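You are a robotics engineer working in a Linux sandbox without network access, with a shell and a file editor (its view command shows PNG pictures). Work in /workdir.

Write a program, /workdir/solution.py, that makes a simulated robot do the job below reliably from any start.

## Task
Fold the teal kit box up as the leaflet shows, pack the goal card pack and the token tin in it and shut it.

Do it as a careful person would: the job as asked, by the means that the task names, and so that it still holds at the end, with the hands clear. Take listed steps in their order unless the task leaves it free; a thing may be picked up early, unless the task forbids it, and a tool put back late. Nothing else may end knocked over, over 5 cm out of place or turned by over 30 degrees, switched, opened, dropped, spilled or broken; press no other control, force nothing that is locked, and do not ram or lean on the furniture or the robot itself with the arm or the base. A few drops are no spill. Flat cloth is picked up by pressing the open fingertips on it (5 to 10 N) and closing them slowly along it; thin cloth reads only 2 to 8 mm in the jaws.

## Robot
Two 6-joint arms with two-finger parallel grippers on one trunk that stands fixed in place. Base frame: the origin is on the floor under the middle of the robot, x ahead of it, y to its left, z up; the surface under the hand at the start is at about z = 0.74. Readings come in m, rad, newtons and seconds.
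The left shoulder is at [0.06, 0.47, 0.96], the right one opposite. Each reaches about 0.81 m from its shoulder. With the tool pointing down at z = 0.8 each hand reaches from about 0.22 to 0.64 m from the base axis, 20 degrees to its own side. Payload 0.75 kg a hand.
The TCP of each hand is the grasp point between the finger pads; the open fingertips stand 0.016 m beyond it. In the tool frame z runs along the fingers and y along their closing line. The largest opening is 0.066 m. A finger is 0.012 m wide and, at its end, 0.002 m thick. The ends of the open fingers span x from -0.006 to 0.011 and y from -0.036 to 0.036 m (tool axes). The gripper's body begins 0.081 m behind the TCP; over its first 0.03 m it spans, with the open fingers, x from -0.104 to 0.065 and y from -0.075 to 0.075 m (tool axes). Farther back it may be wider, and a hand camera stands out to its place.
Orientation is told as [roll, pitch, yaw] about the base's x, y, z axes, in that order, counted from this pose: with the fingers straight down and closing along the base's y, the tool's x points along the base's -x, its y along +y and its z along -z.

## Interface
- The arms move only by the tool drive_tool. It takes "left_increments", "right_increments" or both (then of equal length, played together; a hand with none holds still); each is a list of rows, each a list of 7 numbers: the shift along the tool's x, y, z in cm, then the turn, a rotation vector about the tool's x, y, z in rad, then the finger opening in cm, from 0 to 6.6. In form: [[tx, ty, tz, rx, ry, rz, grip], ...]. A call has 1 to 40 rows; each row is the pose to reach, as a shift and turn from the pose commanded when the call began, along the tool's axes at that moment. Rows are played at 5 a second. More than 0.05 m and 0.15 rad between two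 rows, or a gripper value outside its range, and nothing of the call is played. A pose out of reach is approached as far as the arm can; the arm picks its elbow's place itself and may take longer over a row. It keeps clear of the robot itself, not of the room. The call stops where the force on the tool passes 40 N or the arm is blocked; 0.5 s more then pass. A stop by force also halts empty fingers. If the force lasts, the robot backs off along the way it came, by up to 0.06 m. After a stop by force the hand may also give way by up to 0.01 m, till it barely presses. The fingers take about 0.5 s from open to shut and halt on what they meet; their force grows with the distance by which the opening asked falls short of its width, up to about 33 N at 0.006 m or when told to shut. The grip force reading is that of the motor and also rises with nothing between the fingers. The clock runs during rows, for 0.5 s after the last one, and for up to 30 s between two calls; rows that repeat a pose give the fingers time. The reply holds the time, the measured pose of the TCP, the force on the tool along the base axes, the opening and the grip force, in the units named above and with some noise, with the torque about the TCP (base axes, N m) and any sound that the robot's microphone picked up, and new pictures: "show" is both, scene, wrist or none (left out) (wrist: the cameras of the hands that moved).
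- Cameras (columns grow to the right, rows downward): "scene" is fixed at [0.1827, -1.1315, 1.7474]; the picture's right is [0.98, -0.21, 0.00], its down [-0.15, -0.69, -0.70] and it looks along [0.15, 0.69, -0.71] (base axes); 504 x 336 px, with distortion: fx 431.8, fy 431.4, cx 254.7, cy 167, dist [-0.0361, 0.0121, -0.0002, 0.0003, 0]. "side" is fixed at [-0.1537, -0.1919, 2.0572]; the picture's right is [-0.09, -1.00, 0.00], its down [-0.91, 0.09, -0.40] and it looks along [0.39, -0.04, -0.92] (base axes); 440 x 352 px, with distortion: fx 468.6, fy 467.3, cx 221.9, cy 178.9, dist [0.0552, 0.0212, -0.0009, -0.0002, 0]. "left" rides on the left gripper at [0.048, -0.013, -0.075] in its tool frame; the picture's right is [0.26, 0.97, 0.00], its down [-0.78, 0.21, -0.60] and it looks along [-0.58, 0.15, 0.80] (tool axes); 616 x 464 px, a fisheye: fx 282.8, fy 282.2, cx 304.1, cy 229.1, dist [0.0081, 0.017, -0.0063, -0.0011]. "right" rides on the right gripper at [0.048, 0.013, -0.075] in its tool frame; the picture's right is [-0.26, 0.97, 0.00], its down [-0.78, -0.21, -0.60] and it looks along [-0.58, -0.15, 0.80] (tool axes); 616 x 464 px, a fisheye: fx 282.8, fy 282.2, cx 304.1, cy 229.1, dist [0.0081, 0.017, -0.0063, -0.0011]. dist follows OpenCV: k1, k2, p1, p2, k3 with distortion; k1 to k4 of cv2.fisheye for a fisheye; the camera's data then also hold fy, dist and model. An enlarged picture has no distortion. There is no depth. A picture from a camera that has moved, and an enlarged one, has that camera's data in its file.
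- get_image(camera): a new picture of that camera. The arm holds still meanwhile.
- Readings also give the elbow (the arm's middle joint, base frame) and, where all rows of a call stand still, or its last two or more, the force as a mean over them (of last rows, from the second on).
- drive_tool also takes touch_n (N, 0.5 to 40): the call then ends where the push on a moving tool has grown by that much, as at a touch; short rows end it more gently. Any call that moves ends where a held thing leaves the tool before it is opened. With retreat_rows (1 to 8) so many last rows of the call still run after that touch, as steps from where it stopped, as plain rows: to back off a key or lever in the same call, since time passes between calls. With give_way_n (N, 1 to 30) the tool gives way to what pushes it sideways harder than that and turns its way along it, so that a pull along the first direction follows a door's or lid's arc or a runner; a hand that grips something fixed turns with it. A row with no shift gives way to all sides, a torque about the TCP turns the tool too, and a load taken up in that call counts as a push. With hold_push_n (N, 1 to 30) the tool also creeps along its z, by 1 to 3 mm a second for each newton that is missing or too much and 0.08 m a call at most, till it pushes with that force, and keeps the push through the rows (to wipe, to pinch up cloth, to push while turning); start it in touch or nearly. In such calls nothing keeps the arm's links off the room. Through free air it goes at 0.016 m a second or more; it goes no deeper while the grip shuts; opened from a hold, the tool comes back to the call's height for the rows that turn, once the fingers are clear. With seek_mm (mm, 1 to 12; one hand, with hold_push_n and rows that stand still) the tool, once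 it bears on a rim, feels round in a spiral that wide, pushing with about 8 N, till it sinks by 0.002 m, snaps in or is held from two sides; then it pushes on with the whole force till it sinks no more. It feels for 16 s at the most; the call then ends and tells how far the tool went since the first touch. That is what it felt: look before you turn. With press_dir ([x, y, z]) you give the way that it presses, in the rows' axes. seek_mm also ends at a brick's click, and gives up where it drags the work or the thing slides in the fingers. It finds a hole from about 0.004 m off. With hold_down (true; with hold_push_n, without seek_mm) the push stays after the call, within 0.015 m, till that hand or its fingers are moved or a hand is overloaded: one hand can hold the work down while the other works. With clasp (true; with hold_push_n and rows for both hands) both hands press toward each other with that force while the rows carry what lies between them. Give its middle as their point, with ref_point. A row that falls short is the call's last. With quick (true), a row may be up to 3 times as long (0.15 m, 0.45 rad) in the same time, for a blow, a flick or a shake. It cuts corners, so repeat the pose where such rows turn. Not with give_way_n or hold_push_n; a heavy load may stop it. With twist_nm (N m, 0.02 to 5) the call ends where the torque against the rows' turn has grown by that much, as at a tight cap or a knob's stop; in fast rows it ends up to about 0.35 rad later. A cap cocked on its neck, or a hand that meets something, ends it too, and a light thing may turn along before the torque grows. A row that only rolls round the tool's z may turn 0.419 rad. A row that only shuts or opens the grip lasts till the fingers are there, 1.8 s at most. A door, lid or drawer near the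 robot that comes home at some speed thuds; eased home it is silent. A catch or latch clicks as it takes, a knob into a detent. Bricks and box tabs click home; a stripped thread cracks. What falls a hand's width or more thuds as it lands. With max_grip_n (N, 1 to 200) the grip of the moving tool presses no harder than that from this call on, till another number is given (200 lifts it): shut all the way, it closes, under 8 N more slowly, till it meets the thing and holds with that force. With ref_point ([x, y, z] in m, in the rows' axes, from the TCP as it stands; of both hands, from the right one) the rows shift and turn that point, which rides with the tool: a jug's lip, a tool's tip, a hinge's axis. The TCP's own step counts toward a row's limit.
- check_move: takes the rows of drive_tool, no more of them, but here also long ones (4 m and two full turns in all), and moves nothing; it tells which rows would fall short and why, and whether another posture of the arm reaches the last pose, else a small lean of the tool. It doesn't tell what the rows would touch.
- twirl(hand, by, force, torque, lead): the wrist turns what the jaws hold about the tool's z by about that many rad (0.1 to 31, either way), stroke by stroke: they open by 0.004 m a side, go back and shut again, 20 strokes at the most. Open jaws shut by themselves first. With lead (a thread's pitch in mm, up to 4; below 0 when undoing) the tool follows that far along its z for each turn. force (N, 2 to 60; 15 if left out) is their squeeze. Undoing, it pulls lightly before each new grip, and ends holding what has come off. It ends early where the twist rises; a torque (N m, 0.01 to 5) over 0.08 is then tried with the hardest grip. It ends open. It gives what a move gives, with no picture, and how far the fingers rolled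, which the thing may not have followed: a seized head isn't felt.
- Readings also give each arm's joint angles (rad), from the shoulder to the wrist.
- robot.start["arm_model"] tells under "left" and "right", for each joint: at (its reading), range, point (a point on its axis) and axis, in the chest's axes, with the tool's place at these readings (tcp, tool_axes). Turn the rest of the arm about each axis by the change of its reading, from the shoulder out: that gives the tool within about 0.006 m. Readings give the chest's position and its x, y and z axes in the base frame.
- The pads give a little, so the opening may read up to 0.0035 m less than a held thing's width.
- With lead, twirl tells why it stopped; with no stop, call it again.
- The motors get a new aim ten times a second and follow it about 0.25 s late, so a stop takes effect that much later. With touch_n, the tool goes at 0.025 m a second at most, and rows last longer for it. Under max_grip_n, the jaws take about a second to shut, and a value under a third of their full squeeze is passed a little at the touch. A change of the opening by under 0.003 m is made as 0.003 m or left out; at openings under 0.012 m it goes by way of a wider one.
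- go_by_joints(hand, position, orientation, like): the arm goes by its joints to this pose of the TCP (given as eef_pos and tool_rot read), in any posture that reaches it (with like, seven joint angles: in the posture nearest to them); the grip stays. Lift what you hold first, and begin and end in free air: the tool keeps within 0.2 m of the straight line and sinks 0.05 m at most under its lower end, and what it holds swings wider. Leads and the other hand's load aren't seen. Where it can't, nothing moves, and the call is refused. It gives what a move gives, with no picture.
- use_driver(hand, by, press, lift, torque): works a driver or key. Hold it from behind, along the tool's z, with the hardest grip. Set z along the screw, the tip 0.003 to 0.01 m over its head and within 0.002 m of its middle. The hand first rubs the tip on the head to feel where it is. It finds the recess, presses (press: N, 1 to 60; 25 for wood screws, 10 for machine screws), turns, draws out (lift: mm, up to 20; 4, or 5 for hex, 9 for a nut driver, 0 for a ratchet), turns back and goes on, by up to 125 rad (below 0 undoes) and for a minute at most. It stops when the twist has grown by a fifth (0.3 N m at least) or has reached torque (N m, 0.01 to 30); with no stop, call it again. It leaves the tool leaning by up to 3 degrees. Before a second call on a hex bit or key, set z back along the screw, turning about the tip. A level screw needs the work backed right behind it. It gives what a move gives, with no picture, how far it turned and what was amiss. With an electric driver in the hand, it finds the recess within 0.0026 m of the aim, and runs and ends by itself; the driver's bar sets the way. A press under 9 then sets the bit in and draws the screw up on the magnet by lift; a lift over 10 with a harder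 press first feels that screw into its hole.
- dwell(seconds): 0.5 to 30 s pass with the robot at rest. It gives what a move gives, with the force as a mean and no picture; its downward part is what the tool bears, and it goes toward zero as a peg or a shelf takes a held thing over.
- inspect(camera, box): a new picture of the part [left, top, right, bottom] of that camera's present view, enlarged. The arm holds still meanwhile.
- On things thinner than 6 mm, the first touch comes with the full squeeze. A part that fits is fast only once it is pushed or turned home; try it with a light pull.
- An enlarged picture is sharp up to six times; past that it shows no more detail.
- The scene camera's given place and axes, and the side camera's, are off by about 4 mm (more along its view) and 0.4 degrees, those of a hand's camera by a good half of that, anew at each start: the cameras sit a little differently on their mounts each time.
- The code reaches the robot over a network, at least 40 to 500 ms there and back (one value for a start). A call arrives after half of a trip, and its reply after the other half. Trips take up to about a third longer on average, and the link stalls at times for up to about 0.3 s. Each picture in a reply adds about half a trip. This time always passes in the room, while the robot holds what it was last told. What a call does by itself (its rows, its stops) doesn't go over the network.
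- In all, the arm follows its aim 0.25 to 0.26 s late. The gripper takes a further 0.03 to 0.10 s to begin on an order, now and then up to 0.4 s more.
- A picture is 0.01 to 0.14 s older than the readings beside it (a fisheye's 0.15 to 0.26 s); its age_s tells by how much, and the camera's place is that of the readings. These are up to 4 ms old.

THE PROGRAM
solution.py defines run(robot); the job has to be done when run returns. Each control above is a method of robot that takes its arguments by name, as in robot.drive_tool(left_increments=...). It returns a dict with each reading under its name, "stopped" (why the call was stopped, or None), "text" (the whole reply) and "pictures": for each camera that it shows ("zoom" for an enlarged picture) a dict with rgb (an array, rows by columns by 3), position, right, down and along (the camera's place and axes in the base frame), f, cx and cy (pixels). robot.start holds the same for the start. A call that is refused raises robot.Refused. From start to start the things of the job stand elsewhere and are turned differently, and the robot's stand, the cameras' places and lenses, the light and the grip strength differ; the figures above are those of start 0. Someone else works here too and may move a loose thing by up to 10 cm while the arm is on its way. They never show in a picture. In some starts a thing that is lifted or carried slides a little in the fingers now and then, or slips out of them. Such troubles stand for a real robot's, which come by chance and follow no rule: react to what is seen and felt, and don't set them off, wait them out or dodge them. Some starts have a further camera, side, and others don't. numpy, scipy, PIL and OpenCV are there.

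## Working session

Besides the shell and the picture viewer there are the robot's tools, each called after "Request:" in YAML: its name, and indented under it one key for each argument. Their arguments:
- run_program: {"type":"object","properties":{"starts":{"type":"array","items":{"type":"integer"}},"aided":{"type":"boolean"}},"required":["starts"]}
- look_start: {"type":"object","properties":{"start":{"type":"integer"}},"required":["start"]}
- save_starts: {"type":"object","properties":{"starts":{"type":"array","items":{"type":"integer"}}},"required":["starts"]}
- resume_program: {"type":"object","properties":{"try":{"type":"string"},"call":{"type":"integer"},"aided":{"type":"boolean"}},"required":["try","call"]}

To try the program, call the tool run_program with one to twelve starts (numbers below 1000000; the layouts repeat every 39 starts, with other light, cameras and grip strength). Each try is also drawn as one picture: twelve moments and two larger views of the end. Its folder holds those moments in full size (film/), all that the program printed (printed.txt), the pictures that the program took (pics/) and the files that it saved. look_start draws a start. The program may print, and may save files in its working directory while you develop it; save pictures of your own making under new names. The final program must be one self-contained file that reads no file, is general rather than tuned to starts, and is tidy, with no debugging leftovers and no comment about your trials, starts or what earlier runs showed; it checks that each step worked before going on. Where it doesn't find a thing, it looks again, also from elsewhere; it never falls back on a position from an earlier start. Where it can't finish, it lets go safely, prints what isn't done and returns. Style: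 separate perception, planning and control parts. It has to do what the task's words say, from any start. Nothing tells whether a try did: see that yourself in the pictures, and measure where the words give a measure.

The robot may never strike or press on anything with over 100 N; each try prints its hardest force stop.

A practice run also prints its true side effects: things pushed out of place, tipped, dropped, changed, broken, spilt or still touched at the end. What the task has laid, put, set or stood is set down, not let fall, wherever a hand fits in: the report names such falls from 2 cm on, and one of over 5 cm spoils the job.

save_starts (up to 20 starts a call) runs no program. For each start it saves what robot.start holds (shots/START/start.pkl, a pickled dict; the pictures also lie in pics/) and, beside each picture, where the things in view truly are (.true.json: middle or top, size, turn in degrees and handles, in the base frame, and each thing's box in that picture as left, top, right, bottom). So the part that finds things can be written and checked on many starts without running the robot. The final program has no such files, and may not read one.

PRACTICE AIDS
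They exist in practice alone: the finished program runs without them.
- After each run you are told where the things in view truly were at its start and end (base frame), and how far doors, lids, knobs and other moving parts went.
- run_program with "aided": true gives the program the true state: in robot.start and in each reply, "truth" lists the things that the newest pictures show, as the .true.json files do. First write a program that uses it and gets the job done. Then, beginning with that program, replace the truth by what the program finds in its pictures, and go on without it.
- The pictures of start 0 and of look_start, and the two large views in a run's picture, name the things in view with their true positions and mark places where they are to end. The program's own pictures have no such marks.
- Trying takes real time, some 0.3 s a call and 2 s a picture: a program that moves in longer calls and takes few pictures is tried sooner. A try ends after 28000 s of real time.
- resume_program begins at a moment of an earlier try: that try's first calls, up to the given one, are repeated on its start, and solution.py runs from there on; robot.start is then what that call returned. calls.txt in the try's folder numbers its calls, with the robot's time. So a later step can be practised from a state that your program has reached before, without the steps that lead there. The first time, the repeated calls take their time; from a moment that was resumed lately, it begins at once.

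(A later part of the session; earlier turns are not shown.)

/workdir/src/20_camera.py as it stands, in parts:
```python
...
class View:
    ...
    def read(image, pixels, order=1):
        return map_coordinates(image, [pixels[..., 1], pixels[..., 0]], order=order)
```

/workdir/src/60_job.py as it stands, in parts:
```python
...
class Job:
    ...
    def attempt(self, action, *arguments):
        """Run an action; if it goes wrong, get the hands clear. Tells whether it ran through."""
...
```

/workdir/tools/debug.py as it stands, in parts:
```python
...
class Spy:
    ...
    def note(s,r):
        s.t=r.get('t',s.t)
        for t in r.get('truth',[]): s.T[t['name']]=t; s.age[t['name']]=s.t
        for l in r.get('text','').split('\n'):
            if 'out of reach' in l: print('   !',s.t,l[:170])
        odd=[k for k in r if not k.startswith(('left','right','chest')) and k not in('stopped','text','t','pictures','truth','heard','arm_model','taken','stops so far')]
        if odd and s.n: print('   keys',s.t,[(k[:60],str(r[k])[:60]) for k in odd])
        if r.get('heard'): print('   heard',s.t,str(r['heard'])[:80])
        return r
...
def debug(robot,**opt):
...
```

```bash
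cd /workdir && cat src/33_stages.py src/34_planner.py src/36_views.py
```

```text
class Stage(namedtuple("Stage", "name step supports goals peak clicks needs", defaults=(None, 0, ()))):
    """A fold: its moves, the points of the box that need table under them, and (least, aim, most) for hinges.

    The first of the goals is the hinge that the step bends up to the peak angle, if it has one.
    Some folds are also heard to click home, and some need earlier folds to be still in place.
    """

    @property
    def hinge(self):
        return next(iter(self.goals), None)

    def act(self, hands, more=0):
        return self.step(hands) if self.peak is None else self.step(hands, peak=min(self.peak + more, 185))

    def expected(self, box):
        return box.folded({hinge: aim for hinge, (_, aim, _) in self.goals.items()}).settled()

    def done(self, box, slack=0):
        return all(least - slack <= box[hinge] <= most + slack for hinge, (least, _, most) in self.goals.items())


def reach_in(hands):
    """Stands for packing when the box's place is chosen: either hand can reach the whole floor."""
    for u in (-40, 30):
        hands.approach(**{hand: Way((u, 0, 8), attitude(), TIP, OPEN) for hand in HANDS})


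def make_stages():
    """The folds in the leaflet's order. Creases of the lid can only be bent while the back wall lies flat."""
    floor, tipped = [(84, 80), (-84, 80)], [(0, 165), (80, 120), (-80, 120)]
    stages = [Stage("crease the lid", crease_lid, [(-55, 115), (0, 150)], {"lid": (17, 24, 45)}, 72)]
    stages += [Stage(f"raise the {name} side", partial(fold_side, s=s), tipped, {name + " side": (74, 82, 98)}, 158)
               for s, name in SIDE_NAME.items()]
    for f, goal, peak in ((1, (82, 88, 105), 165), (-1, (70, 81, 95), 155)):
        stages += [Stage(f"turn in the {name} {END_NAME[f]} ear", partial(fold_ear, s=s, f=f), [(40, 105), (-40, 105)],
                         {f"{name} {END_NAME[f]} ear": goal}, peak) for s, name in SIDE_NAME.items()]
    stages += [
        Stage("crease the inner wall", crease_inner_wall, tipped, {"inner wall": (35, 54, 130)}),
        Stage("lock the front wall", lock_front, tipped,
              {"front wall": (80, 89, 98), "wall top": (55, 88, 110), "inner wall": (70, 92, 125)},
              clicks=2, needs=FRONT_EARS)]
    stages += [Stage(f"turn in the {SIDE_NAME[s]} wing", partial(fold_wing, s=s), [(80, 235), (-80, 235)],
                     {SIDE_NAME[s] + " wing": (85, 91, 115)}, 172) for s in (-1, 1)]
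    return stages + [
        Stage("turn in the flap", fold_flap, [(70, 250), (-70, 250)], {"flap": (48, 60, 80)}, 113, needs=WINGS),
        Stage("raise the back wall", raise_back_wall, floor, {"back wall": (28, 43, 95)},
              needs=(*BACK_EARS, *WINGS, "flap")),
        Stage("pack the box", reach_in, floor, {}),
        Stage("shut the lid", shut_lid, floor, {"back wall": (80, 87, 98), "lid": (89, 94, 105)})]


STAGES = make_stages()


# ======================================================================================
# Planning: the hands' moves for shifting things
# ======================================================================================

GRIP_FORCE = 10.0
DRAG_WEIGHT = 11.0
HOVER = 75.0

Hold = namedtuple("Hold", "hand way grips")
Hold.__doc__ = "How a hand takes something, in that thing's own frame: between the fingers, or pressing on it."


def fingertip(pitch):
    return TIP if pitch == 0 else HEEL if pitch > 0 else TOE


def pinches_on_side(s):
    """Ways to pinch a side; that also sets it upright."""
    return [[Hold(hand, Way(vec(s * FLOOR_U, 0, 18), attitude(heading, pitch), TIP, 56), True)]
            for hand in HANDS for heading in (-90, 90) for pitch in (-20, 0, 20)]


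def holds_on_box(box):
    """Ways to take the box: one hand pinches a side that stands, or else both press on the ends of flat walls."""
    def pressing(hand, v, postures):
        return [Hold(hand, Way(vec(u, v, 2), attitude(*angles), fingertip(angles[1]), SHUT), False)
                for u in (-72, 72) for angles in postures]

    holds = [hold for s, name in SIDE_NAME.items() if box[name + " side"] > 58 for hold in pinches_on_side(s)]
    return holds or list(product(pressing(LEFT, 93, [(-90, 22, 0), (-90, 35, 0), (0, 0, -15), (0, -15, -15), (0, 20, -15)]),
                                 pressing(RIGHT, -93, [(90, 22, 0), (90, 35, 0), (0, 0, 20), (0, -15, 20), (0, 20, 20)])))


def holds_on_top(thing):
    """Ways to press both fingertips on a thing's top."""
    return [Hold(hand, Way((thing.base + THING_HEIGHT - 1) * UP, attitude(heading, pitch), HEEL, 30), False)
            for hand in HANDS for heading in ([0] if thing.round else range(0, 180, 30)) for pitch in (15, 35, 50)]


def grips_on(thing):
    """Ways to take a thing between the fingers."""
    return [Hold(hand, Way((thing.base + 5 + 0.06 * abs(pitch)) * UP, attitude(90, pitch), (3, 0, 15), OPEN), True)
            for hand in HANDS for pitch in (-15, 0, 15, 28)]


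def hover(hold):
    return hold.way._replace(at=hold.way.at + HOVER * UP - (*(HOVER / 2 * hold.way.axes[:2, 2]), 0), grip=OPEN)


def between_places(first, last, step=10.0):
    count = int(max(length(last[:2] - first[:2]), 1.5 * abs(last[2] - first[2])) / step) + 2
    return np.linspace(first, last, count)


def ridden(work, hold, place, **changes):
    """The waypoint that takes the held work to a place."""
    moved = work.moved(place)
    return Way(work.to_own(moved.to_base(hold.way.at)), work.axes.T @ moved.axes @ hold.way.axes, **changes)


def dragging(work, hold, place, weight):
    """The force with which a hand that presses on the work takes it toward a place."""
    return (not hold.grips) * weight * (capped(ridden(work, hold, place).at - hold.way.at, 10) / 30 - UP)


def slide(hands, holds, place, weight):
    """Press on the work with a weight, and slide it over the table to a place."""
    work = hands.work
    holds = {hold.hand: hold for hold in holds}
    pushes = {hand: dragging(work, hold, place, weight) for hand, hold in holds.items()}
    ends = {hand: ridden(work, hold, place, force=pushes[hand]) for hand, hold in holds.items()}
    hands.move(**{hand: [Way(grip=hold.way.grip), Way(hold.way.at + 50 * UP, hold.way.axes), *press_on(hold.way.at, weight)]
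                  for hand, hold in holds.items()})
    hands.move(**{hand: [ridden(work, hold, p, force=pushes[hand]) for p in between_places(work.place, place)] + [Way()]
                  for hand, hold in holds.items()})
    for _ in range(3):
        if max(length((ends[hand].at - hands.tip(hand))[:2]) for hand in holds) > 4:
            pushes = {hand: pushes[hand] + capped(hands.missing(hand) * (1, 1, 0), 1.5) for hand in holds}
            hands.move(**{hand: [Way(force=pushes[hand], rows=2)] for hand in holds})
    hands.move(**{hand: [Way(force=-weight * UP), *lift_off(ends[hand].at, HOVER)] for hand in holds})


def tow(hands, hold, place):
    """Pinch a side of the box and draw the box to a place."""
    work, hand, at = hands.work, hold.hand, hold.way.at
    end, back = ridden(work, hold, place), -hold.way.axes[:, 2]
    hands.go(hand, Way(at + 50 * back, hold.way.axes, grip=hold.way.grip), Way(at + 30 * back, rows=2), Way(at, step=8), Way())
    hands.go(hand, Way(grip=SHUT, rows=5), max_grip_n=2 * GRIP_FORCE)
    ways = [ridden(work, hold, p) for p in between_places(work.place, place)]
    hands.go(hand, *[way._replace(at=way.at + 3 * UP) for way in ways], Way(), end, Way(grip=hold.way.grip, rows=5),
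             Way(end.at - 40 * end.axes[:, 2], step=10), Way(end.at + HOVER * UP), max_grip_n=200)


def transfer(hands, hold, route, base):
    """Grip the work, carry it along a route of (x, y, yaw, height) and set it down on a surface at height base."""
    work, hand, at = hands.work, hold.hand, hold.way.at

    def carried_to(place, height, step, slack=0):
        way = ridden(work, hold, place, step=step)
        return way._replace(at=way.at + (height - work.base) * UP + slack)

    hands.go(hand, Way(at + 50 * UP, hold.way.axes), Way(at + 24 * UP, step=12, rows=3), Way(rows=2))
    hands.go(hand, Way(at + 0.8 * (hands.aim(hand) - hands.tip(hand)), step=6), Way(rows=2))
    hands.go(hand, Way(grip=SHUT, rows=6), max_grip_n=GRIP_FORCE)
    if abs(hands.width(hand) + 1.5 - 2 * work.half[0]) > 5:
        hands.go(hand, Way(grip=OPEN, rows=3), Way(at + HOVER * UP, step=12), max_grip_n=200)
        raise Trouble(f"the fingers missed the {work.name}")
    hands.holding = hand
    place = route[-1, :3]
    slack = hands.tip(hand) - at
    hands.go(hand, *[carried_to(row[:3], row[3], 14) for row in route], carried_to(place, route[-1, 3] - 6, 2), Way(rows=2))
    slack = work.axes.T @ work.moved(place).axes @ slack + 0.8 * (hands.aim(hand) - hands.tip(hand))
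    hands.go(hand, carried_to(place, base + 8, 8, slack), carried_to(place, base - 2, 2, slack), Way(rows=2))
    hands.holding = None
    hands.go(hand, Way(grip=min(2 * work.half[0] + 9, OPEN), rows=4), carried_to(place, base + 25, 5, slack),
             carried_to(place, base + HOVER, 14), max_grip_n=200)
# ======================================================================================
# Planning: where on the table each step can be done
# ======================================================================================

PLACES = np.array(list(product(np.arange(250, 461, 14), np.arange(-200, 181, 14), np.arange(-42, 43, 6))), float)
SPOTS = np.array(list(product(np.arange(260, 641, 20), np.arange(-440, 321, 20), np.arange(0, 360, 30))), float)
ENOUGH, HOPELESS = 4.0, -12.0     # room to spare
BERTHS = {PACK.name: 27.0, TIN.name: -38.0}
LEAD = vec(5, 5, 0.8)       # mm by which a command leads the hand for each newton that it exerts


class Rehearsal(Mover):
    """Records the poses of a step without a robot."""

    def __init__(self, work):
        super().__init__()
        self.work, self.poses = work, {hand: [] for hand in HANDS}

    def play(self, paths, **_):
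        for hand, path in paths.items():
            self.poses[hand] += path
            self.pose[hand] = path[-1]

    def approach(self, **ways):
        self.play({hand: [self.goal(self.pose[hand], way)] for hand, way in ways.items()})

    def tip(self, hand):
        return self.aim(hand)

    def width(self, hand):
        return self.pose[hand].grip

    def missing(self, _):
        return np.zeros(3)


def thinned(rows, cell):
    """The indices of one row for each occupied cell."""
    return np.unique(np.round(rows / cell), axis=0, return_index=True)[1]


def hand_points(pose):
    ribs = [np.linspace(finger[:4], finger[4:], 4).reshape(-1, 3) for finger in fingers(pose.grip)]
    return np.vstack([*ribs, GRIPPER_BODY]) @ pose.axes.T + pose.tcp


def reach_margin(hand, tcp, axes):
    """How far poses are from the arm's limits, at 3 mm for a degree."""
    joints = inverse(hand, tcp, axes) / DEG
    low, high = vec(-170, -100, 22, -168, 13, -168), vec(170, 67, 160, 168, 122, 168)
    return 3 * np.minimum(joints - low, high - joints).min(-1)


def carried(points, places):
    """Points that ride with the work, for each of its places (x, y, yaw)."""
    moved = points @ about(2, -places[:, 2]) + np.c_[places[:, :2], np.zeros(len(places))][:, None]
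    return moved.astype(np.float32)


class Walls:
    """The box as an obstacle: its panels from some height up."""

    def __init__(self, box, lowest=8):
        points = np.vstack([box.points(), box.outline()])
        self.tree = cKDTree(points[points[:, 2] > TABLE + lowest])

    def distance(self, points):
        return np.minimum(self.tree.query(points, distance_upper_bound=50)[0], 50)


class Demand:
    """What moves ask of the work's place: reach for the arms, free room, and table under some of its points."""

    def __init__(self, step, work, supports=((0, 0),), solid=True):
        rehearsal = Rehearsal(work.moved((0, 0, 0)))
        step(rehearsal)
        self.poses, cloud, commanded = {}, [rehearsal.work.outline()] if solid else [], []
        for hand, poses in rehearsal.poses.items():
            if poses:
                tcp, axes = np.array([pose.tcp for pose in poses]), np.array([pose.axes for pose in poses])
                keep = thinned(np.c_[tcp, 200 * axes[..., 2], 100 * axes[..., 0]], 30)
                self.poses[hand] = tcp[keep], axes[keep]
                cloud += [hand_points(pose) for pose in poses]
                commanded += [hand_points(pose) + LEAD * pose.force for pose in poses]
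        self.cloud, commanded = (points[thinned(points, 16 if solid else 1)] for points in map(np.vstack, (cloud, commanded)))
        self.commanded = commanded[commanded[:, 2] < TABLE + 130]
        self.low = self.cloud[self.cloud[:, 2] < TABLE + 45]
        self.supports = np.array([(*point, TABLE) for point in supports], float)

    @classmethod
    def of_hold(cls, hold, work, force=FREE):
        def step(hands):
            hands.approach(**{hold.hand: hover(hold)})
            hands.approach(**{hold.hand: hold.way._replace(force=force)})
        return cls(step, work, solid=False)

    def margins(self, places, room, obstacles=()):
        """The least room to spare at each place."""
        turns = about(2, places[:, 2])[:, None]
        margins = np.min([reach_margin(hand, carried(tcp, places), turns @ axes).min(1)
                          for hand, (tcp, axes) in self.poses.items()], 0)
        margins = np.minimum(margins, room.support(carried(self.supports, places)).min(1))
        for clearance, points in ((body_clearance, self.commanded), (room.clearance, self.cloud)):
            good = margins > HOPELESS
            margins[good] = np.minimum(margins[good], clearance(carried(points, places[good])).min(1))
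        return self.among(margins, places, obstacles)

    def among(self, margins, places, obstacles):
        margins = margins.copy()
        for obstacle in obstacles:
            good = margins > HOPELESS
            points, spare = (self.cloud, 2) if isinstance(obstacle, Walls) else (self.low, 6)
            margins[good] = np.minimum(margins[good], obstacle.distance(carried(points, places[good])).min(1) - spare)
        return margins


def alike(thing, place):
    """All places at which the thing lies just the same."""
    return np.array([place + (0, 0, turn) for turn in range(0, 360, 30 if thing.round else 180)])


def toward(first, last):
    """The last place, with its yaw counted the short way from the first."""
    return vec(*last[:2], first[2] + wrap(last[2] - first[2]))


class Shift(namedtuple("Shift", "margin thing hold place base")):
    """A planned shift: the thing (turned as the hold needs it), and the place and height where it ends."""

    def matters(self):
        change = self.place - self.thing.place
        return length(change[:2]) > 15 or (abs(change[2]) > 15 and not self.thing.round)


class Planner:
    """Chooses places for the box, and ways to get it and the other things where they are needed."""

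    def __init__(self, room):
        self.room, self.demands, self.maps = room, {}, {}
        box = Box()
        for stage in STAGES:
            self.demands[stage.name] = Demand(stage.act, box, stage.supports)
            self.maps[stage.name] = self.demands[stage.name].margins(PLACES, room)
            box = stage.expected(box)

    def margins(self, stage, things):
        return self.demands[stage.name].among(self.maps[stage.name], PLACES, things)

    def margin(self, stage, place, things):
        return self.demands[stage.name].margins(place[None], self.room, things)[0]

    def suits(self, stage, place, things):
        """Whether the box can stay where it is."""
        margin = self.margin(stage, place, things)
        return margin >= min(ENOUGH, self.margins(stage, things).max() - 8) and margin > HOPELESS

    def station(self, stages, box, things):
        """A place that suits the first stage and as many as possible of those after it, with a free way to it."""
        score = self.margins(stages[0], things)
        wanted = min(14, score.max() - 3)
        for stage in stages[1:]:
            both = np.minimum(score, self.margins(stage, things))
            if both.max() < wanted:
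                break
            score = both
        score = np.minimum(score, 26) - 0.02 * length(PLACES[:, :2] - box.place[:2]) - 0.08 * np.abs(PLACES[:, 2])
        outline = box.moved((0, 0, 0)).outline()[::3]

        def way_there(i):
            swept = carried(outline, between_places(box.place, PLACES[i], 20)[1:])
            return min(self.room.clearance(swept).min(), *[thing.distance(swept).min() - 6 for thing in things], 0)

        return PLACES[max(np.argsort(-score)[:80], key=lambda i: score[i] + way_there(i))]

    def in_the_way(self, stages, box, things):
        """The thing that lies on the box or leaves too little room for one of the stages, if any."""
        for thing in things:
            if thing.distance(box.points()).min() < 2:
                return thing
        for stage in stages:
            free = self.maps[stage.name].max()
            if things and self.margins(stage, things).max() < min(free - 6, 3):
                return min(things, key=lambda thing: self.margins(stage, [thing]).max())
        return None

    def box_holds(self, options, box, place, things):
        """The best of some sets of holds for sliding the box to a place."""
        path, walls = between_places(box.place, place, 30), Walls(box.moved((0, 0, 0)))

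        def margin(hold):
            demand = Demand.of_hold(hold, box, dragging(box, hold, place, DRAG_WEIGHT))
            from_walls = 25 if hold.grips else 5 * (walls.distance(demand.cloud).min() - 2)
            return min(demand.margins(path, self.room, things).min(), from_walls, 25) - 0.1 * tilt(hold)

        margins = {id(hold): margin(hold) for hold in {id(hold): hold for holds in options for hold in holds}.values()}
        return max(options, key=lambda holds: sum(min(margins[id(hold)], 15) for hold in holds)
                   + 3 * min(margins[id(hold)] for hold in holds))

    def parking(self, stages, box, thing):
        """For each spot, how well a thing there keeps out of the way of the stages."""
        clouds = [box.outline(), box.points()]
        for i, stage in enumerate(stages):
            if not self.suits(stage, box.place, []):
                box = box.moved(self.station(stages[i:], box, []))
            clouds.append(carried(self.demands[stage.name].low, box.place[None])[0])
        tree = cKDTree(np.vstack(clouds)[:, :2])
        rims = carried(thing.rim(count=12), SPOTS)[..., :2]
        return np.minimum(tree.query(rims)[0].min(1), tree.query(SPOTS[:, :2])[0] - min(thing.half)) / 2 - 4

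    def shift(self, thing, values, box, others):
        """The best way to get a thing to a spot, given the value of each spot."""
        obstacles = [Walls(box), *others]
        flat = thing.moved((0, 0, 0), 0)
        values = np.minimum(np.minimum(values, 14), self.lying(flat, SPOTS, box, others))
        spots, values = SPOTS[values > HOPELESS], values[values > HOPELESS]
        options = []
        for hold in grips_on(thing) + holds_on_top(thing) * int(thing.base == 0):
            demand, starts = Demand.of_hold(hold, thing), alike(thing, thing.place)
            at_starts = demand.margins(starts, self.room, obstacles)
            if at_starts.max() > HOPELESS:
                at_spots = np.minimum(values, demand.margins(spots, self.room, obstacles))
                for start, at_start in zip(starts, at_starts):
                    turns = np.abs(wrap(spots[:, 2] - start[2]))
                    scores = np.minimum(at_spots, min(at_start, 20)) - 0.015 * length(spots[:, :2] - start[:2]) \
                        - 0.03 * turns - 99 * (turns > (100 if hold.grips else 65))
                    options += [(scores[i], hold, demand, start, toward(start, spots[i])) for i in np.argsort(-scores)[:6]]
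        best = None
        for score, hold, demand, start, place in sorted(options, key=lambda option: -option[0])[:300]:
            if best and best.margin >= score:
                break
            path = between_places(start, place, 25)
            on_the_way = demand.margins(path, self.room, obstacles * (not hold.grips)).min()
            if not hold.grips:
                lying = self.lying(flat, path, box, others)
                on_the_way = min(on_the_way, 5 * (lying.min() - min(lying[0], 0)) + 20)
            if not best or min(score, on_the_way) > best.margin:
                best = Shift(min(score, on_the_way), thing.moved(start), hold, place, 0.0)
        return best

    def lying(self, thing, places, box, others):
        """The room that a thing would have round it on the table."""
        rims = carried(thing.moved((0, 0, 0)).outline()[48::3], places)
        return np.min([self.room.clearance(rims), self.room.support(rims) - 10,
                       *[obstacle.distance(rims) - 14 for obstacle in (Walls(box, 0), *others)]], 0).min(1)

    @staticmethod
    def berth(thing, box, others):
        """A thing's place in the box, which is its usual one unless something lies there, and the gap round it."""
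        reach, usual = vec(69, 52) - thing.half, vec(BERTHS[thing.name], 0)
        spots = np.array([usual, *product(*(np.linspace(-r, r, 15) for r in reach))])
        places = np.c_[box.to_base(np.c_[spots, np.zeros(len(spots))])[:, :2], np.full(len(spots), box.place[2])]
        rims = carried(thing.moved((0, 0, 0), 0).outline(), places)
        gaps = np.min([np.full(len(spots), 8.0), *[other.distance(rims).min(1) for other in others]], 0)
        best = (gaps - 0.02 * length(spots - usual)).argmax()
        return places[best], gaps[best]

    def packings(self, thing, target, box, others):
        """Holds that can set a thing down at its target in the box: margin, hold and place."""
        obstacles, inside = [Walls(box), *others], thing.moved(target, CARD)
        places = alike(thing, target)
        for hold, inside_hold in zip(grips_on(thing), grips_on(inside)):
            demand = Demand.of_hold(inside_hold, inside)
            margins = demand.margins(places, self.room)
            margins = np.minimum(margins, 4 * demand.among(np.full(len(places), 50.0), places, obstacles))
            yield from ((margin, hold, place) for margin, place in zip(margins, places) if margin > 0)

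    def packing(self, thing, target, box, others):
        """The best way to pack a thing from where it lies."""
        best, starts = None, alike(thing, thing.place)
        for margin, hold, place in self.packings(thing, target, box, others):
            demand = Demand.of_hold(hold, thing)
            for start, at_start in zip(starts, demand.margins(starts, self.room, [Walls(box), *others])):
                end = toward(start, place)
                score = min(margin, at_start, 20) - 0.02 * abs(end[2] - start[2]) - 0.04 * tilt(hold)
                if not best or score > best.margin:
                    score = min(score, demand.margins(self.route(start, end, box, others)[:, :3], self.room).min() + 6)
                if not best or score > best.margin:
                    best = Shift(score, thing.moved(start), hold, end, CARD)
        return best

    def staging(self, thing, target, box, others):
        """For each spot, how well a thing could be packed from there."""
        values, flat, at_spots = np.full(len(SPOTS), -99.0), thing.moved((0, 0, 0), 0), {}
        for margin, hold, place in list(self.packings(flat, target, box, others)):
            if id(hold) not in at_spots:
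                at_spots[id(hold)] = Demand.of_hold(hold, flat).margins(SPOTS, self.room, [Walls(box), *others])
            turns = np.abs(wrap(SPOTS[:, 2] - place[2]))
            values = np.maximum(values, np.minimum(at_spots[id(hold)] - 8, margin) - 99 * (turns > 95))
        values = values.reshape(-1, 12)
        return np.max([np.roll(values, k, 1) for k in range(0, 12, 1 if thing.round else 6)], 0).ravel()

    @staticmethod
    def route(start, end, box, others):
        """Rows of (x, y, yaw, height) that keep a carried thing low, and clear of the lid and all else."""
        corners = [start, end]
        u, v, _ = box.to_own((*start[:2], TABLE))
        if v > 30 and u > FLOOR_U and length(end[:2] - box.place[:2]) < FLOOR_U:
            corners.insert(1, vec(*box.to_base((150, 10, 0))[:2], (start[2] + end[2]) / 2))
        places = np.vstack([between_places(a, b, 14) for a, b in zip(corners, corners[1:])])
        points = np.vstack([box.points(), box.outline(), *[other.outline() for other in others]])
        points = points[points[:, 2] < TABLE + 50]
        near = length(places[:, None, :2] - points[:, :2]) < 78
        return np.c_[places, 11 + np.where(near, points[:, 2] - TABLE, 0).max(1)]


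def tilt(hold):
    return np.arccos(-hold.way.axes[2, 2]) / DEG
GROUND = Box()

# Shifts from the left hand's lookout, and its heading, pitch and roll, for the pictures that calibrate it.
SURVEY = [((-10, 10, -85), (0, 0, -50)), ((-20, 0, -105), (30, 10, -25)), ((-10, 20, -75), (-15, -20, 0)),
          ((10, 40, -85), (-70, -5, 0)), ((0, 20, -75), (-90, 45, 0)), ((0, 20, -45), (-125, 15, 0)),
          ((-40, 0, -105), (-20, 25, 0)), ((0, 0, 0), (0, 0, 0))]


def lookouts(box, shift=(0, 0, 0), angles=(0, 0, 0)):
    """Waypoints in the base frame from which the hands' cameras see the box; the right mirrors the left."""
    x, z = np.clip(box.place[0], 290, 400), max(215, box.outline()[:, 2].max() - TABLE + 55)
    nearest, ways = SHOULDER[LEFT][1] - np.sqrt(585 ** 2 - z ** 2 - (x - SHOULDER[LEFT][0]) ** 2), {}
    for hand, s, aside in ((LEFT, 1, 150), (RIGHT, -1, 110)):
        at = vec(x, max(s * box.place[1] + aside, nearest), z) + shift
        ways[hand] = Way(at * (1, s, 1), attitude(*vec(*angles) * (s, 1, s)), TIP, OPEN, FREE)
    return ways


def nodding(box, pitch, outward=0):
    """The lookouts, with the hands pitched about their wrists."""
    return lookouts(box, (216 * sin(pitch), outward, 0), (0, pitch, 0))


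def aside(box, hand, work):
    """Where an idle hand waits, in the frame of the work."""
    way = lookouts(box)[hand]
    at = GROUND.to_base((310, 320 * np.sign(way.at[1]), way.at[2]))
    return way._replace(at=work.to_own(at), axes=work.axes.T @ way.axes)
```

View /workdir/runs/073_start10/film.png

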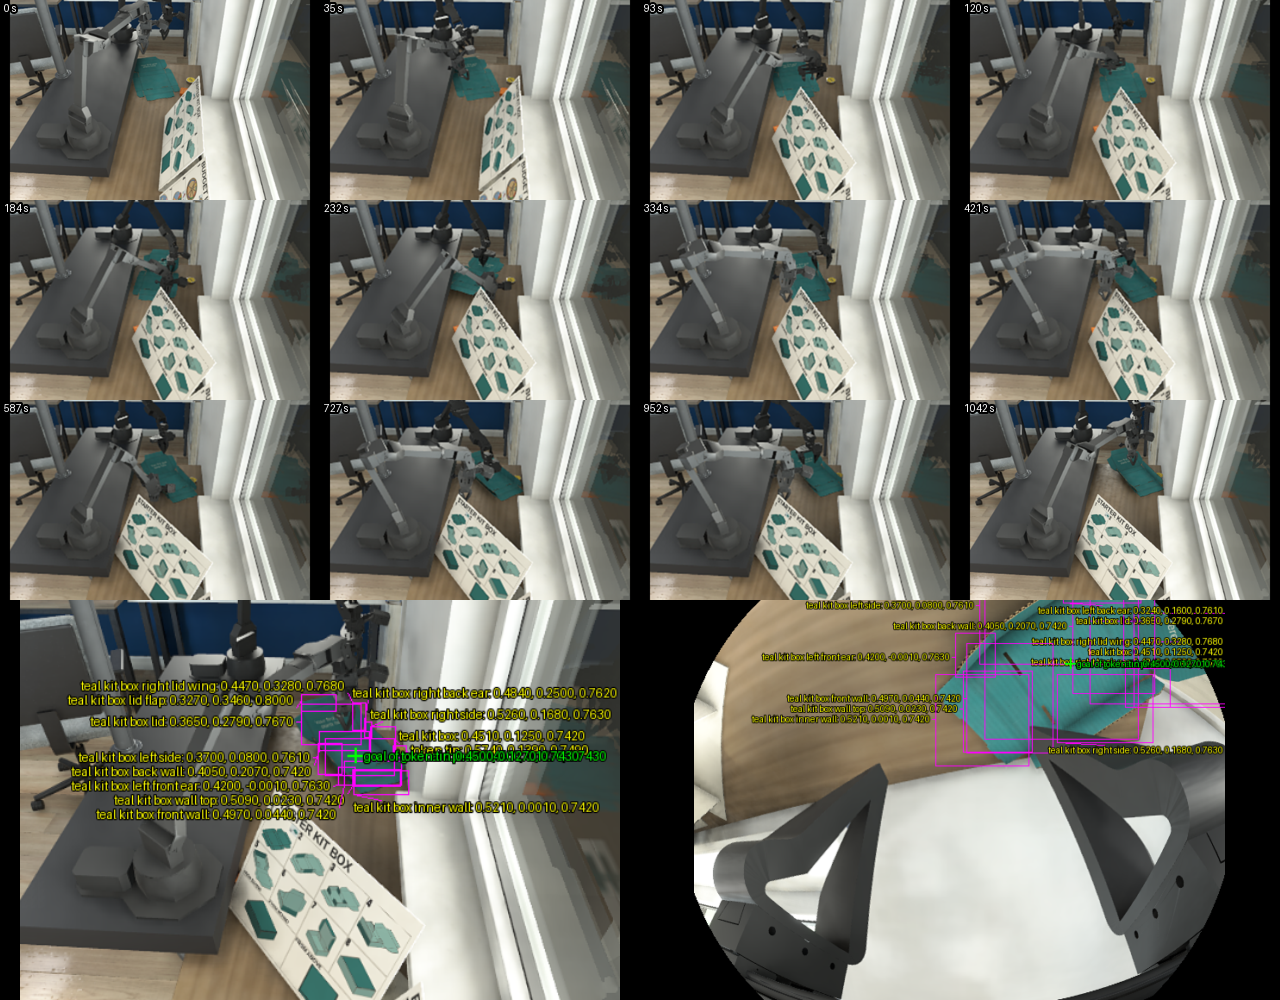

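```bash
cd /workdir && cat src/10_models.py src/12_hand.py | grep -v '^\s*$' | head -290
```

```text
# ======================================================================================
# Models: the box, the things to pack, the arms and the grippers
# ======================================================================================
CARD = 2.7
MID = CARD / 2
FLOOR_U, FLOOR_V, WALL, WALL_TOP = 84.0, 71.6, 43.1, 6.7
EAR_V, WING_U, LID_V, FLAP_V = 68.2, 79.6, 114.7, 247.6
SIDE_NAME = {1: "far", -1: "near"}
END_NAME = {1: "back", -1: "front"}
Panel = namedtuple("Panel", "parent hinge outward outline")
def make_panels():
    """The flat blank, parents first; outlines run counter-clockwise."""
    def mirrored(points):
        return [(-u, v) for u, v in points[::-1]]
    def both(points):
        return points + mirrored(points)
    panels = {
        "floor": Panel(None, None, None, both([(84, -71.6), (84, 71.6)])),
        "front wall": Panel("floor", (0, -71.6), (0, -1), both([(84, -114.7), (84, -71.6)])),
        "wall top": Panel("front wall", (0, -114.7), (0, -1), both([(81.5, -121.4), (81.5, -114.7)])),
        "inner wall": Panel("wall top", (0, -121.4), (0, -1), both(
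            [(28, -162), (30, -164.7), (61, -164.7), (63, -162), (78.5, -162), (81.5, -121.4)])),
        "back wall": Panel("floor", (0, 71.6), (0, 1), both([(84, 71.6), (84, 114.7)])),
        "lid": Panel("back wall", (0, 114.7), (0, 1), both([(79.7, 114.7), (79.7, 247.6)])),
        "flap": Panel("lid", (0, 247.6), (0, 1), both([(74.5, 247.6), (63, 282)])),
    }
    for s, name in SIDE_NAME.items():
        placed = list if s > 0 else mirrored
        side = name + " side"
        panels[side] = Panel("floor", (84 * s, 0), (s, 0), placed(
            [(84, -68.2), (127.2, -68.2), (127.2, 68.2), (84, 68.2)]))
        panels[name + " front ear"] = Panel(side, (0, -68.2), (0, -1), placed(
            [(86.8, -123.5), (115, -123.5), (125, -107), (125, -68.2), (86.8, -68.2)]))
        panels[name + " back ear"] = Panel(side, (0, 68.2), (0, 1), placed(
            [(86.8, 68.2), (125, 68.2), (125, 100), (115, 117.5), (86.8, 117.5)]))
        panels[name + " wing"] = Panel("lid", (79.6 * s, 0), (s, 0), placed(
            [(79.6, 120.5), (88, 123), (98, 131), (108, 144), (114.5, 158), (114.5, 227), (79.6, 240.5)]))
    return panels
PANELS = make_panels()
NAMES = list(PANELS)
HINGES = NAMES[1:]
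SIDES, FRONT_EARS, BACK_EARS, WINGS = (tuple(f"{name} {part}" for name in SIDE_NAME.values())
                                       for part in ("side", "front ear", "back ear", "wing"))
def chain(name):
    """The hinges between the floor and a panel."""
    return [] if name == "floor" else chain(PANELS[name].parent) + [name]
def hull_lines(outline):
    """Outward normals and offsets of an outline's convex hull."""
    hull = cv2.convexHull(np.array(outline, np.float32))[:, 0].astype(float)
    edge = np.roll(hull, -1, 0) - hull
    normal = np.c_[edge[:, 1], -edge[:, 0]] / length(edge)[:, None]
    return normal, (hull * normal).sum(1)
HULLS = [hull_lines(panel.outline) for panel in PANELS.values()]
CARRIES = np.array([[hinge in chain(name) for hinge in HINGES] for name in NAMES])
def outside_by(index, points):
    """How far points of a panel's plane lie outside its outline."""
    normal, offset = HULLS[index]
    return (points[..., :2] @ normal.T - offset).max(-1)
def crease_at(index, point):
    """The hinge on which a point of a panel's outline lies, or -1 on a cut edge."""
    for other, name in enumerate(NAMES):
        joined = PANELS[name].parent == NAMES[index] or PANELS[NAMES[index]].parent == name
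        if joined and outside_by(other, point) < 0.5:
            return max(index, other) - 1
    return -1
def sample_panels(edge_step=4.0, face_step=13.0):
    """Rows of (panel, u, v, du, dv, hinge) along the outlines and of (panel, u, v) on the faces."""
    edges, faces = [], []
    for index, panel in enumerate(PANELS.values()):
        outline = np.array(panel.outline, float)
        for a, b in zip(outline, np.roll(outline, -1, 0)):
            count = int(length(b - a) / edge_step)
            for i in range(count):
                point = a + (b - a) * (i + 0.5) / count
                edges.append((index, *point, *(b - a) / length(b - a), crease_at(index, point)))
        low, high = outline.min(0) + 3, outline.max(0) - 3
        grid = product(*(np.linspace(a, b, int((b - a) / face_step) + 2) for a, b in zip(low, high)))
        faces += [(index, *point) for point in grid if outside_by(index, np.array(point)) < -2.9]
    return np.array(edges), np.array(faces)
EDGE_SAMPLES, FACE_SAMPLES = sample_panels()
class Placed:
    """Something with a frame on the table, at a place (x, y, yaw)."""
    place = None
    @property
    def origin(self):
        return vec(*self.place[:2], TABLE)
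    @property
    def axes(self):
        return about(2, self.place[2])
    def to_base(self, points):
        return np.asarray(points, float) @ self.axes.T + self.origin
    def to_own(self, points):
        return (np.asarray(points, float) - self.origin) @ self.axes
class Box(Placed):
    """Place and hinge angles of the box."""
    def __init__(self, state=()):
        self.state = np.zeros(3 + len(HINGES))
        self.state[:len(state)] = state
        self.place = self.state[:3]
    def __getitem__(self, hinge):
        return self.state[3 + HINGES.index(hinge)]
    def folded(self, angles):
        box = Box(self.state)
        for hinge, angle in angles.items():
            box.state[3 + HINGES.index(hinge)] = angle
        return box
    def moved(self, place):
        return Box(np.r_[place, self.state[3:]])
    def rolled(self):
        """Whether the inner wall is down behind the front wall; nothing else keeps that upright."""
        return self["front wall"] > 75
    def shut(self):
        """Whether the lid is so far down that its flap is inside."""
        return self.rolled() and self["back wall"] + self["lid"] > 165
    def held(self):
        """The angles of the hinges that a rolled front wall holds, and of those inside a shut box."""
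        if not self.rolled():
            return {}
        held = dict.fromkeys(("front wall", *SIDES, *FRONT_EARS), 89) | {"wall top": 86, "inner wall": 94}
        if self.shut():
            held |= dict.fromkeys((*BACK_EARS, *WINGS), 92) | {"flap": 86}
        return held
    def settled(self):
        return self.folded(self.held())
    def outline(self):
        return self.points(EDGE_SAMPLES)
    def frames(self):
        """For each panel, the turn and shift from the flat blank to the base frame."""
        frames = {"floor": (self.axes, self.origin)}
        for name, angle in zip(HINGES, self.state[3:]):
            parent, hinge, outward, _ = PANELS[name]
            turn, shift = frames[parent]
            fold = rotation(vec(outward[1], -outward[0], 0) * angle * DEG)
            pivot = vec(*hinge, MID)
            frames[name] = turn @ fold, shift + turn @ (pivot - fold @ pivot)
        return tuple(map(np.array, zip(*frames.values())))
    def points(self, samples=FACE_SAMPLES):
        """Samples in the middle of the card, in the base frame."""
        turns, shifts = self.frames()
        index = samples[:, 0].astype(int)
        flat = np.c_[samples[:, 1:3], np.full(len(samples), MID)]
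        return np.einsum("nij,nj->ni", turns[index], flat) + shifts[index]
THING_HEIGHT = 19.0
PLATE_EDGE, PLATE_HEIGHTS = 170.0, (50.0, 93.0)
TABLE_DEPTH = 490.0
LEAFLET_SLOPE, LEAFLET_HEIGHT = 0.73, 265.0
def outside(*gaps):
    """Distance from a region, given how far a point lies beyond each of its faces."""
    gaps = np.broadcast_arrays(*gaps)
    return np.sqrt(sum(np.maximum(gap, 0) ** 2 for gap in gaps)) + np.minimum(np.maximum.reduce(gaps), 0)
class Room(namedtuple("Room", "far end leaflet_foot leaflet_edge")):
    """The table's far edge (x) and left end (y), and the foot (x) and left edge (y) of the leaning leaflet."""
    def clearance(self, points):
        """How much room points in the base frame have to spare."""
        x, y, z = points[..., 0], points[..., 1], points[..., 2] - TABLE
        plate = outside(x - PLATE_EDGE, z - PLATE_HEIGHTS[1], PLATE_HEIGHTS[0] - z) - 20
        wall = self.far - x - np.where(z < 160, 15, 30)
        slope = (self.leaflet_foot + LEAFLET_SLOPE * z - x) / np.hypot(1, LEAFLET_SLOPE)
        leaflet = outside(slope, y - self.leaflet_edge, z - LEAFLET_HEIGHT) - 12
        table = np.where(z < -4, y - self.end - 8, np.inf)
        return np.minimum(np.minimum(plate, wall), np.minimum(leaflet, table))
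    def support(self, points):
        """How far points lie inside the table's outline."""
        return np.minimum(self.end - points[..., 1], points[..., 0] - (self.far - TABLE_DEPTH))
def body_clearance(points):
    """How much room commanded points have from the part of its body that the robot keeps its hands off."""
    return outside(points[..., 0] - PLATE_EDGE, points[..., 2] - TABLE - PLATE_HEIGHTS[1]) - 15
class Thing(Placed):
    """A flat thing with rounded corners, lying at some height; it is gripped across its own x axis."""
    def __init__(self, name, half, rounding, place=(0, 0, 0), base=0.0):
        self.name, self.half, self.rounding, self.place, self.base = name, vec(*half), rounding, vec(*place), base
        self.round = rounding == max(half)
    def moved(self, place, base=None):
        return Thing(self.name, self.half, self.rounding, place, self.base if base is None else base)
    def distance(self, points):
        own = self.to_own(points)
        gaps = np.abs(own[..., :2]) - self.half + self.rounding
        return outside(outside(gaps[..., 0], gaps[..., 1]) - self.rounding, own[..., 2] - self.base - THING_HEIGHT)
    def rim(self, inset=0.0, count=48):
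        """Points round the top face in its own frame."""
        angles = np.arange(count) * 360 / count
        rays = np.c_[cos(angles), sin(angles)]
        reach = self.half[0] - inset if self.round else 1 / np.abs(rays / (self.half - inset)).max(1)[:, None]
        return np.c_[rays * reach, np.full(count, self.base + THING_HEIGHT)]
    def outline(self):
        return self.to_base(np.vstack([self.rim(), self.rim() - THING_HEIGHT * UP]))
PACK = Thing("goal card pack", (28, 43), 0)
TIN = Thing("token tin", (27, 27), 27)
UPPER_ARM, FOREARM, HAND_LENGTH = np.hypot(59.5, 300.0), 300.0, 199.8
ELBOW_OFFSET = np.arctan2(59.5, 300.0)
JOINT_RANGE = np.array([(-175, 175), (-104, 70), (2, 178), (-175, 175), (-105, 126), (-175, 175)]) * DEG
JOINT_AXES = ((2, -1), (1, 1), (1, 1), (2, -1), (1, 1), (2, -1))
LINKS = np.array([(0, 0, 0), (59.5, 0, 300), (0, 0, 200), (0, 0, 100), (0, 0, 105), (0, 0, 94.8)])
SHOULDER = {LEFT: vec(60, 470, 960), RIGHT: vec(60, -470, 960)}
def forward(hand, joints):
    """TCP, tool axes, and a point on and the direction of each joint's axis."""
    point, axes, pivots, directions = SHOULDER[hand], np.eye(3), [], []
    for (axis, sign), link, angle in zip(JOINT_AXES, LINKS, joints):
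        pivots.append(point)
        directions.append(sign * axes[:, axis])
        axes = axes @ about(axis, sign * angle / DEG)
        point = point + axes @ link
    return point, axes, np.array(pivots), np.array(directions)
def inverse(hand, tcp, axes):
    """Joint angles (elbow up, wrist unflipped) for one pose or a stack of poses."""
    wrist = tcp - HAND_LENGTH * axes[..., 2] - SHOULDER[hand]
    out, height = np.hypot(wrist[..., 0], wrist[..., 1]), wrist[..., 2]
    bend = np.arccos(np.clip((out ** 2 + height ** 2 - UPPER_ARM ** 2 - FOREARM ** 2)
                             / (2 * UPPER_ARM * FOREARM), -1, 1))
    waist = -np.arctan2(wrist[..., 1], wrist[..., 0])
    upper = np.arctan2(out, height) - np.arctan2(FOREARM * np.sin(bend), UPPER_ARM + FOREARM * np.cos(bend))
    rest = about(1, -(upper + bend) / DEG) @ about(2, waist / DEG) @ axes
    return np.stack([waist, upper - ELBOW_OFFSET, bend + ELBOW_OFFSET,
                     -np.arctan2(rest[..., 1, 2], rest[..., 0, 2]),
                     np.arccos(np.clip(rest[..., 2, 2], -1, 1)),
                     -np.arctan2(rest[..., 2, 1], -rest[..., 2, 0])], -1)
def tool_pose(reply, hand):
    """The TCP and the tool axes as a reply reads them."""
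    axes = Rotation.from_euler("xyz", reply[hand + "_tool_rot"]).as_matrix() @ TOOL_DOWN
    return 1000 * np.array(reply[hand + "_eef_pos"]), axes
OPEN = 66.0
def frustum(first, second):
    """Corners of two rectangles (x0, x1, y0, y1, z) in tool axes."""
    return np.array([(x, y, z) for x0, x1, y0, y1, z in (first, second) for x in (x0, x1) for y in (y0, y1)], float)
FINGER = frustum((-3, 9, 0, 2, 16), (-26, 30, 6, 25, -48))
GRIPPER_BODY = np.vstack([
    frustum((-15, 21, -75, 75, -74), (-15, 21, -75, 75, -98)),
    frustum((43, 65, -24, 24, -70), (20, 65, -24, 24, -92)),
    frustum((-110, -95, -25, 25, -97), (-110, -40, -25, 25, -137)),
    frustum((-33, 33, -33, 33, -150), (-33, 33, -33, 33, -220))])
def fingers(opening):
    """Corner points of the two fingers in tool axes."""
    return [(FINGER + vec(0, opening / 2, 0)) * (1, s, 1) for s in (1, -1)]
```

```bash
cd /workdir && for n in 5 8 9; do echo == $n; head -9 runs/073_start$n/out.txt | cut -c1-150; done; echo == 10; head -22 runs/073_start10/out.txt | cut -c1-150; echo == 4; head -14 runs/073_start4/out.txt | cut -c1-150; grep -h -B1 -A1 Trying runs/073_start{1,3,4,15}/out.txt | grep Trying | cut -c1-200; cat tools/marks.py; python3 tools/marks.py 073_start3; ls tools
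```

```text
== 5
38 room 594 288 378 -190 box 252 23 -10 (251 18 -11 z0 t0) (486 -54 -56) (444 99 0)
0 crease the lid
  token tin left grip p14 (444 99 90)>(540 140 90) m-6
  84 see (252 23 -10) moved (0 0 0) true(251 18 -11 z0 t0) s90
   now (541 143 0) own (263 170 0) true (541 136 -136) z0
  goal card pack left press p50 (487 -53 -56)>(540 20 -30) m-10
  110 see (252 23 -10) moved (0 0 0) true(251 18 -11 z0 t0) s90
   now (498 -47 -41) own (255 -25 0) true (496 -56 -42) z0
  goal card pack left press p50 (498 -47 -41)>(540 20 -30) m-10
== 8
   keys 0.9 [('head pan, tilt', '[-0.241, 1.127]')]
   keys 1.8 [('head pan, tilt', '[-0.241, 1.127]')]
   keys 4.2 [('head pan, tilt', '[-0.241, 1.127]')]
   keys 9.2 [('head pan, tilt', '[-0.241, 1.127]')]
   keys 12.6 [('head pan, tilt', '[-0.241, 1.127]')]
   keys 16.5 [('head pan, tilt', '[-0.241, 1.127]')]
   keys 19.9 [('head pan, tilt', '[-0.241, 1.127]')]
   keys 23.5 [('head pan, tilt', '[-0.241, 1.127]')]
   keys 26.7 [('head pan, tilt', '[-0.241, 1.127]')]
== 9
34 room 590 326 374 -154 box 276 116 16 (279 116 17 z0 t0) (515 19 57) (435 199 0)
0 crease the lid
  token tin left press p50 (435 199 0)>(540 160 0) m-7
Trying again: a pose is out of the right arm's reach
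  53 see (276 116 16) moved (0 0 0) true(279 116 17 z0 t0) s95
   now (434 200 0) own (175 36 0) true (437 200 -169) z0
  token tin left press p50 (434 200 0)>(540 160 0) m-7
Trying again: a pose is out of the right arm's reach
  62 see (276 116 16) moved (0 0 0) true(279 116 17 z0 t0) s95
== 10
38 room 594 272 378 -220 box 307 79 16 (309 82 16 z0 t0) (499 -28 79) (523 82 0)
0 crease the lid
  goal card pack right grip p14 (499 -28 79)>(280 -340 30) m-7
  86 see (306 79 16) moved (0 0 0) true(309 82 16 z0 t0) s97
   now (272 -347 20) own (-151 -400 0) true (276 -339 -155) z3
  slide to (348 38 12)
  114 see (351 37 13) moved (3 -1 1) true(354 40 13 z1 t0) s98
  act m17 more 0
  146 see (351 37 13) moved (0 0 0) true(354 40 13 z1 t0) lid=29/29 s98
1 raise the far side
  slide to (292 94 -24)
  175 see (317 64 -5) moved (25 -30 19) true(320 67 -5 z1 t0) s98
  slide to (292 94 -24)
  195 see (303 82 -16) moved (11 -12 8) true(305 85 -16 z1 t0) s97
  slide to (292 94 -24)
  218 see (296 91 -21) moved (4 -3 3) true(299 93 -21 z1 t0) s96
  act m10 more 0
  270 see (288 92 -25) moved (-9 2 -4) true(290 95 -25 z1 t0) Fs=65/64 s96
  act m23 more 20
  315 see (287 92 -26) moved (0 0 0) true(290 95 -25 z1 t0) Fs=84/84 Ffe=7/-6 Fbe=-8/-8 s93
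2 raise the near side
  slide to (390 52 18)
== 4
   keys 0.9 [('head pan, tilt', '[-0.375, 1.058]')]
   keys 1.9 [('head pan, tilt', '[-0.375, 1.058]')]
   keys 3.8 [('head pan, tilt', '[-0.375, 1.058]')]
   keys 8.7 [('head pan, tilt', '[-0.375, 1.058]')]
   keys 12.3 [('head pan, tilt', '[-0.375, 1.058]')]
   keys 16.1 [('head pan, tilt', '[-0.375, 1.058]')]
   keys 19.5 [('head pan, tilt', '[-0.375, 1.058]')]
   keys 23.1 [('head pan, tilt', '[-0.375, 1.058]')]
   keys 26.3 [('head pan, tilt', '[-0.375, 1.058]')]
   keys 31.3 [('head pan, tilt', '[-0.375, 1.058]')]
   keys 34.5 [('head pan, tilt', '[-0.375, 1.058]')]
34 room 596 278 390 -196 box 293 12 30 (291 11 30 z0 t0) (484 -77 1) (459 126 0)
0 crease the lid
  token tin left press p50 (459 126 30)>(560 120 30) m-6
Trying again: stopped in row 9 (right hand): the force on the tool passed its limit at 40 N (the readings are from after the stop); the commanded pose is now the measured one
Trying again: stopped in row 3 (right hand): the force on the tool passed its limit at 40 N (the readings are from after the stop); the commanded pose is now the measured one
Trying again: stopped in row 3 (right hand): the force on the tool passed its limit at 40 N (the readings are from after the stop); the commanded pose is now the measured one
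Trying again: stopped in row 3 (left hand): the arm was blocked (hand on something outside); the commanded pose is now the measured one
Trying again: stopped in row 3 (right hand): the force on the tool passed its limit at 40 N (the readings are from after the stop); the commanded pose is now the measured one
Trying again: the goal card pack has moved
Trying again: stopped in row 3 (right hand): the force on the tool passed its limit at 40 N (the readings are from after the stop); the commanded pose is now the measured one
Trying again: the token tin has moved
import sys,pickle,re,glob
d=sorted(glob.glob('/workdir/runs/*'))[-1] if len(sys.argv)<2 else '/workdir/runs/'+sys.argv[1]
L=[(int(m.group(1)),float(m.group(2))) for m in(re.match(r'\s*(\d+)\D.*?([\d.]+) s',l) for l in open(d+'/calls.txt')) if m]
print(d.split('/')[-1],'; '.join('%s: %d'%(n,min(L[::-1],key=lambda c:abs(c[1]-t))[0]) for t,(n,_) in pickle.load(open(d+'/marks.pkl','rb')).items()))
073_start3 0 shift: 11; 0 shift: 20; 0 act: 38; 1 raise the far side: 45; 1 act: 54; 2 raise the near side: 74; 2 act: 80; 3 turn in the far back ear: 103; 3 act: 109; 4 turn in the near back ear: 127; 4 act: 133; 4 act: 153; 5 act: 167; 6 turn in the near front ear: 184; 6 act: 190; 6 act: 207; 6 act: 223; 6 act: 237; 6 act: 250
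__pycache__
an4.py
an4b.py
brief.py
brief.sh
clear.py
corner.py
debug.py
dry.py
fake.py
flow.py
holder.py
last.sh
lay.py
lib.py
maps.py
marks.py
mont.py
par.sh
probe.py
sub.py
top.py
track.py
wing_holder.py
```

```bash
cd /workdir && sed -i "s/'stops so far')/'stops so far','head pan, tilt')/" tools/debug.py && cat > solution.py <<'E'
exec(open('/workdir/tools/debug.py').read())
def first(job):
    job.hands.work=job.box; job.attempt(STAGES[2].act,job.hands,0)
def run(robot): debug(robot,resume='073_start3',first=first,verbose=(2,),forces=1,camera='scene')
E
sed -n 80,92p runs/073_start3/calls.txt | cut -c1-130; cat tools/last.sh; cat tools/clear.py
```

```text
80 261.7 s drive_tool
81 267.2 s drive_tool
82 271.7 s drive_tool
83 275.4 s drive_tool
84 278.4 s drive_tool
85 282.9 s drive_tool
86 284.5 s drive_tool
87 286.0 s drive_tool
88 287.5 s drive_tool
89 289.0 s drive_tool
90 290.7 s drive_tool
91 292.4 s drive_tool
92 294.0 s drive_tool
#!/bin/bash
d=$(ls -d /workdir/runs/* | tail -1); cat $d/out.txt; tail -5 $d/printed.txt
"""dry run of all stages with the dense hand model: hand-hand (true and commanded) and body-box clearances"""
exec(open('/workdir/tools/lib.py').read()); exec(open('/workdir/tools/fake.py').read())
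sys.path.insert(0,'/workdir/dev'); import model
n=int(sys.argv[1]); only=list(map(int,sys.argv[2:])); R=Fake(n); J=Job(R); H=J.hands; J.room=room0(n); P=Planner(J.room); box=Box(place_of(truth0(n)['teal kit box']))
for h in HANDS: H.reset(h)
H.approach=H.travel; H.missing=lambda h: np.zeros(3); H.tip=H.aim; _play=H.play; worst={}; import copy
I=lambda a:' '.join('%d'%x for x in a)
def cloud(p): return {k:v@p.axes.T+p.tcp for k,v in model.hand(p.grip).items()}
def play(paths,**o):
    cnt=max(map(len,paths.values())); W=Walls(box).tree if box.outline()[:,2].max()>750 else None
    full={h:paths[h]+paths[h][-1:]*(cnt-len(paths[h])) for h in paths}; cm={h:copy.deepcopy(H.arms[h]).commands(full[h])[1:] if h in paths else [H.arms[h].command]*cnt for h in HANDS}
    for i in sorted({*range(0,cnt,2),cnt-1}):
        X={h:cloud(full[h][i] if h in paths else H.pose[h]) for h in HANDS}; A={h:np.vstack(list(x.values()))[::2] for h,x in X.items()}; C={h:np.vstack(list(cloud(cm[h][i]).values()))[::2] for h in HANDS}
        d={'hands':cKDTree(A[LEFT]).query(A[RIGHT],distance_upper_bound=40)[0].min(),'cmd':cKDTree(C[LEFT]).query(C[RIGHT],distance_upper_bound=40)[0].min()}
        for h in paths:
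            d[h[0]+'-room']=J.room.clearance(A[h]).min()+12; d[h[0]+'-table']=X[h]['body'][:,2].min()-TABLE; d[h[0]+'-body']=body_clearance(C[h]).min()+15
            if W: d[h[0]+'-box']=W.query(X[h]['body'],distance_upper_bound=40)[0].min()
        dd,j=cKDTree(C[LEFT]).query(C[RIGHT],distance_upper_bound=40); m=dd.argmin()
        if dd[m]<min(12,worst.get('cmd',(99,))[0]): worst['at']=[I((q-cm[h][i].tcp)@cm[h][i].axes) for h,q in((LEFT,C[LEFT][j[m]]),(RIGHT,C[RIGHT][m]))]+[I(box.to_own(C[RIGHT][m]))]
        for k,v in d.items():
            if v<min(18,worst.get(k,(99,))[0]): worst[k]=(round(v),R.n-n0,i)
    _play(paths,**o)
H.play=play
for i,st in enumerate(STAGES):
    worst={}; n0=R.n; t=R.t
    if not P.suits(st,box.place,[]): box=box.moved(P.station(STAGES[i:],box,[]))
    if st.goals and(not only or i in only):
        H.work=GROUND; H.travel(**nodding(box,-9)); H.travel(**nodding(box,9)); n0=R.n; H.work=box; st.act(H); box=st.expected(box); H.work=GROUND; H.travel(**nodding(box,-9))
        print(i,st.name,box.place,'%.0fs'%(R.t-t),worst)
    box=st.expected(box)
```

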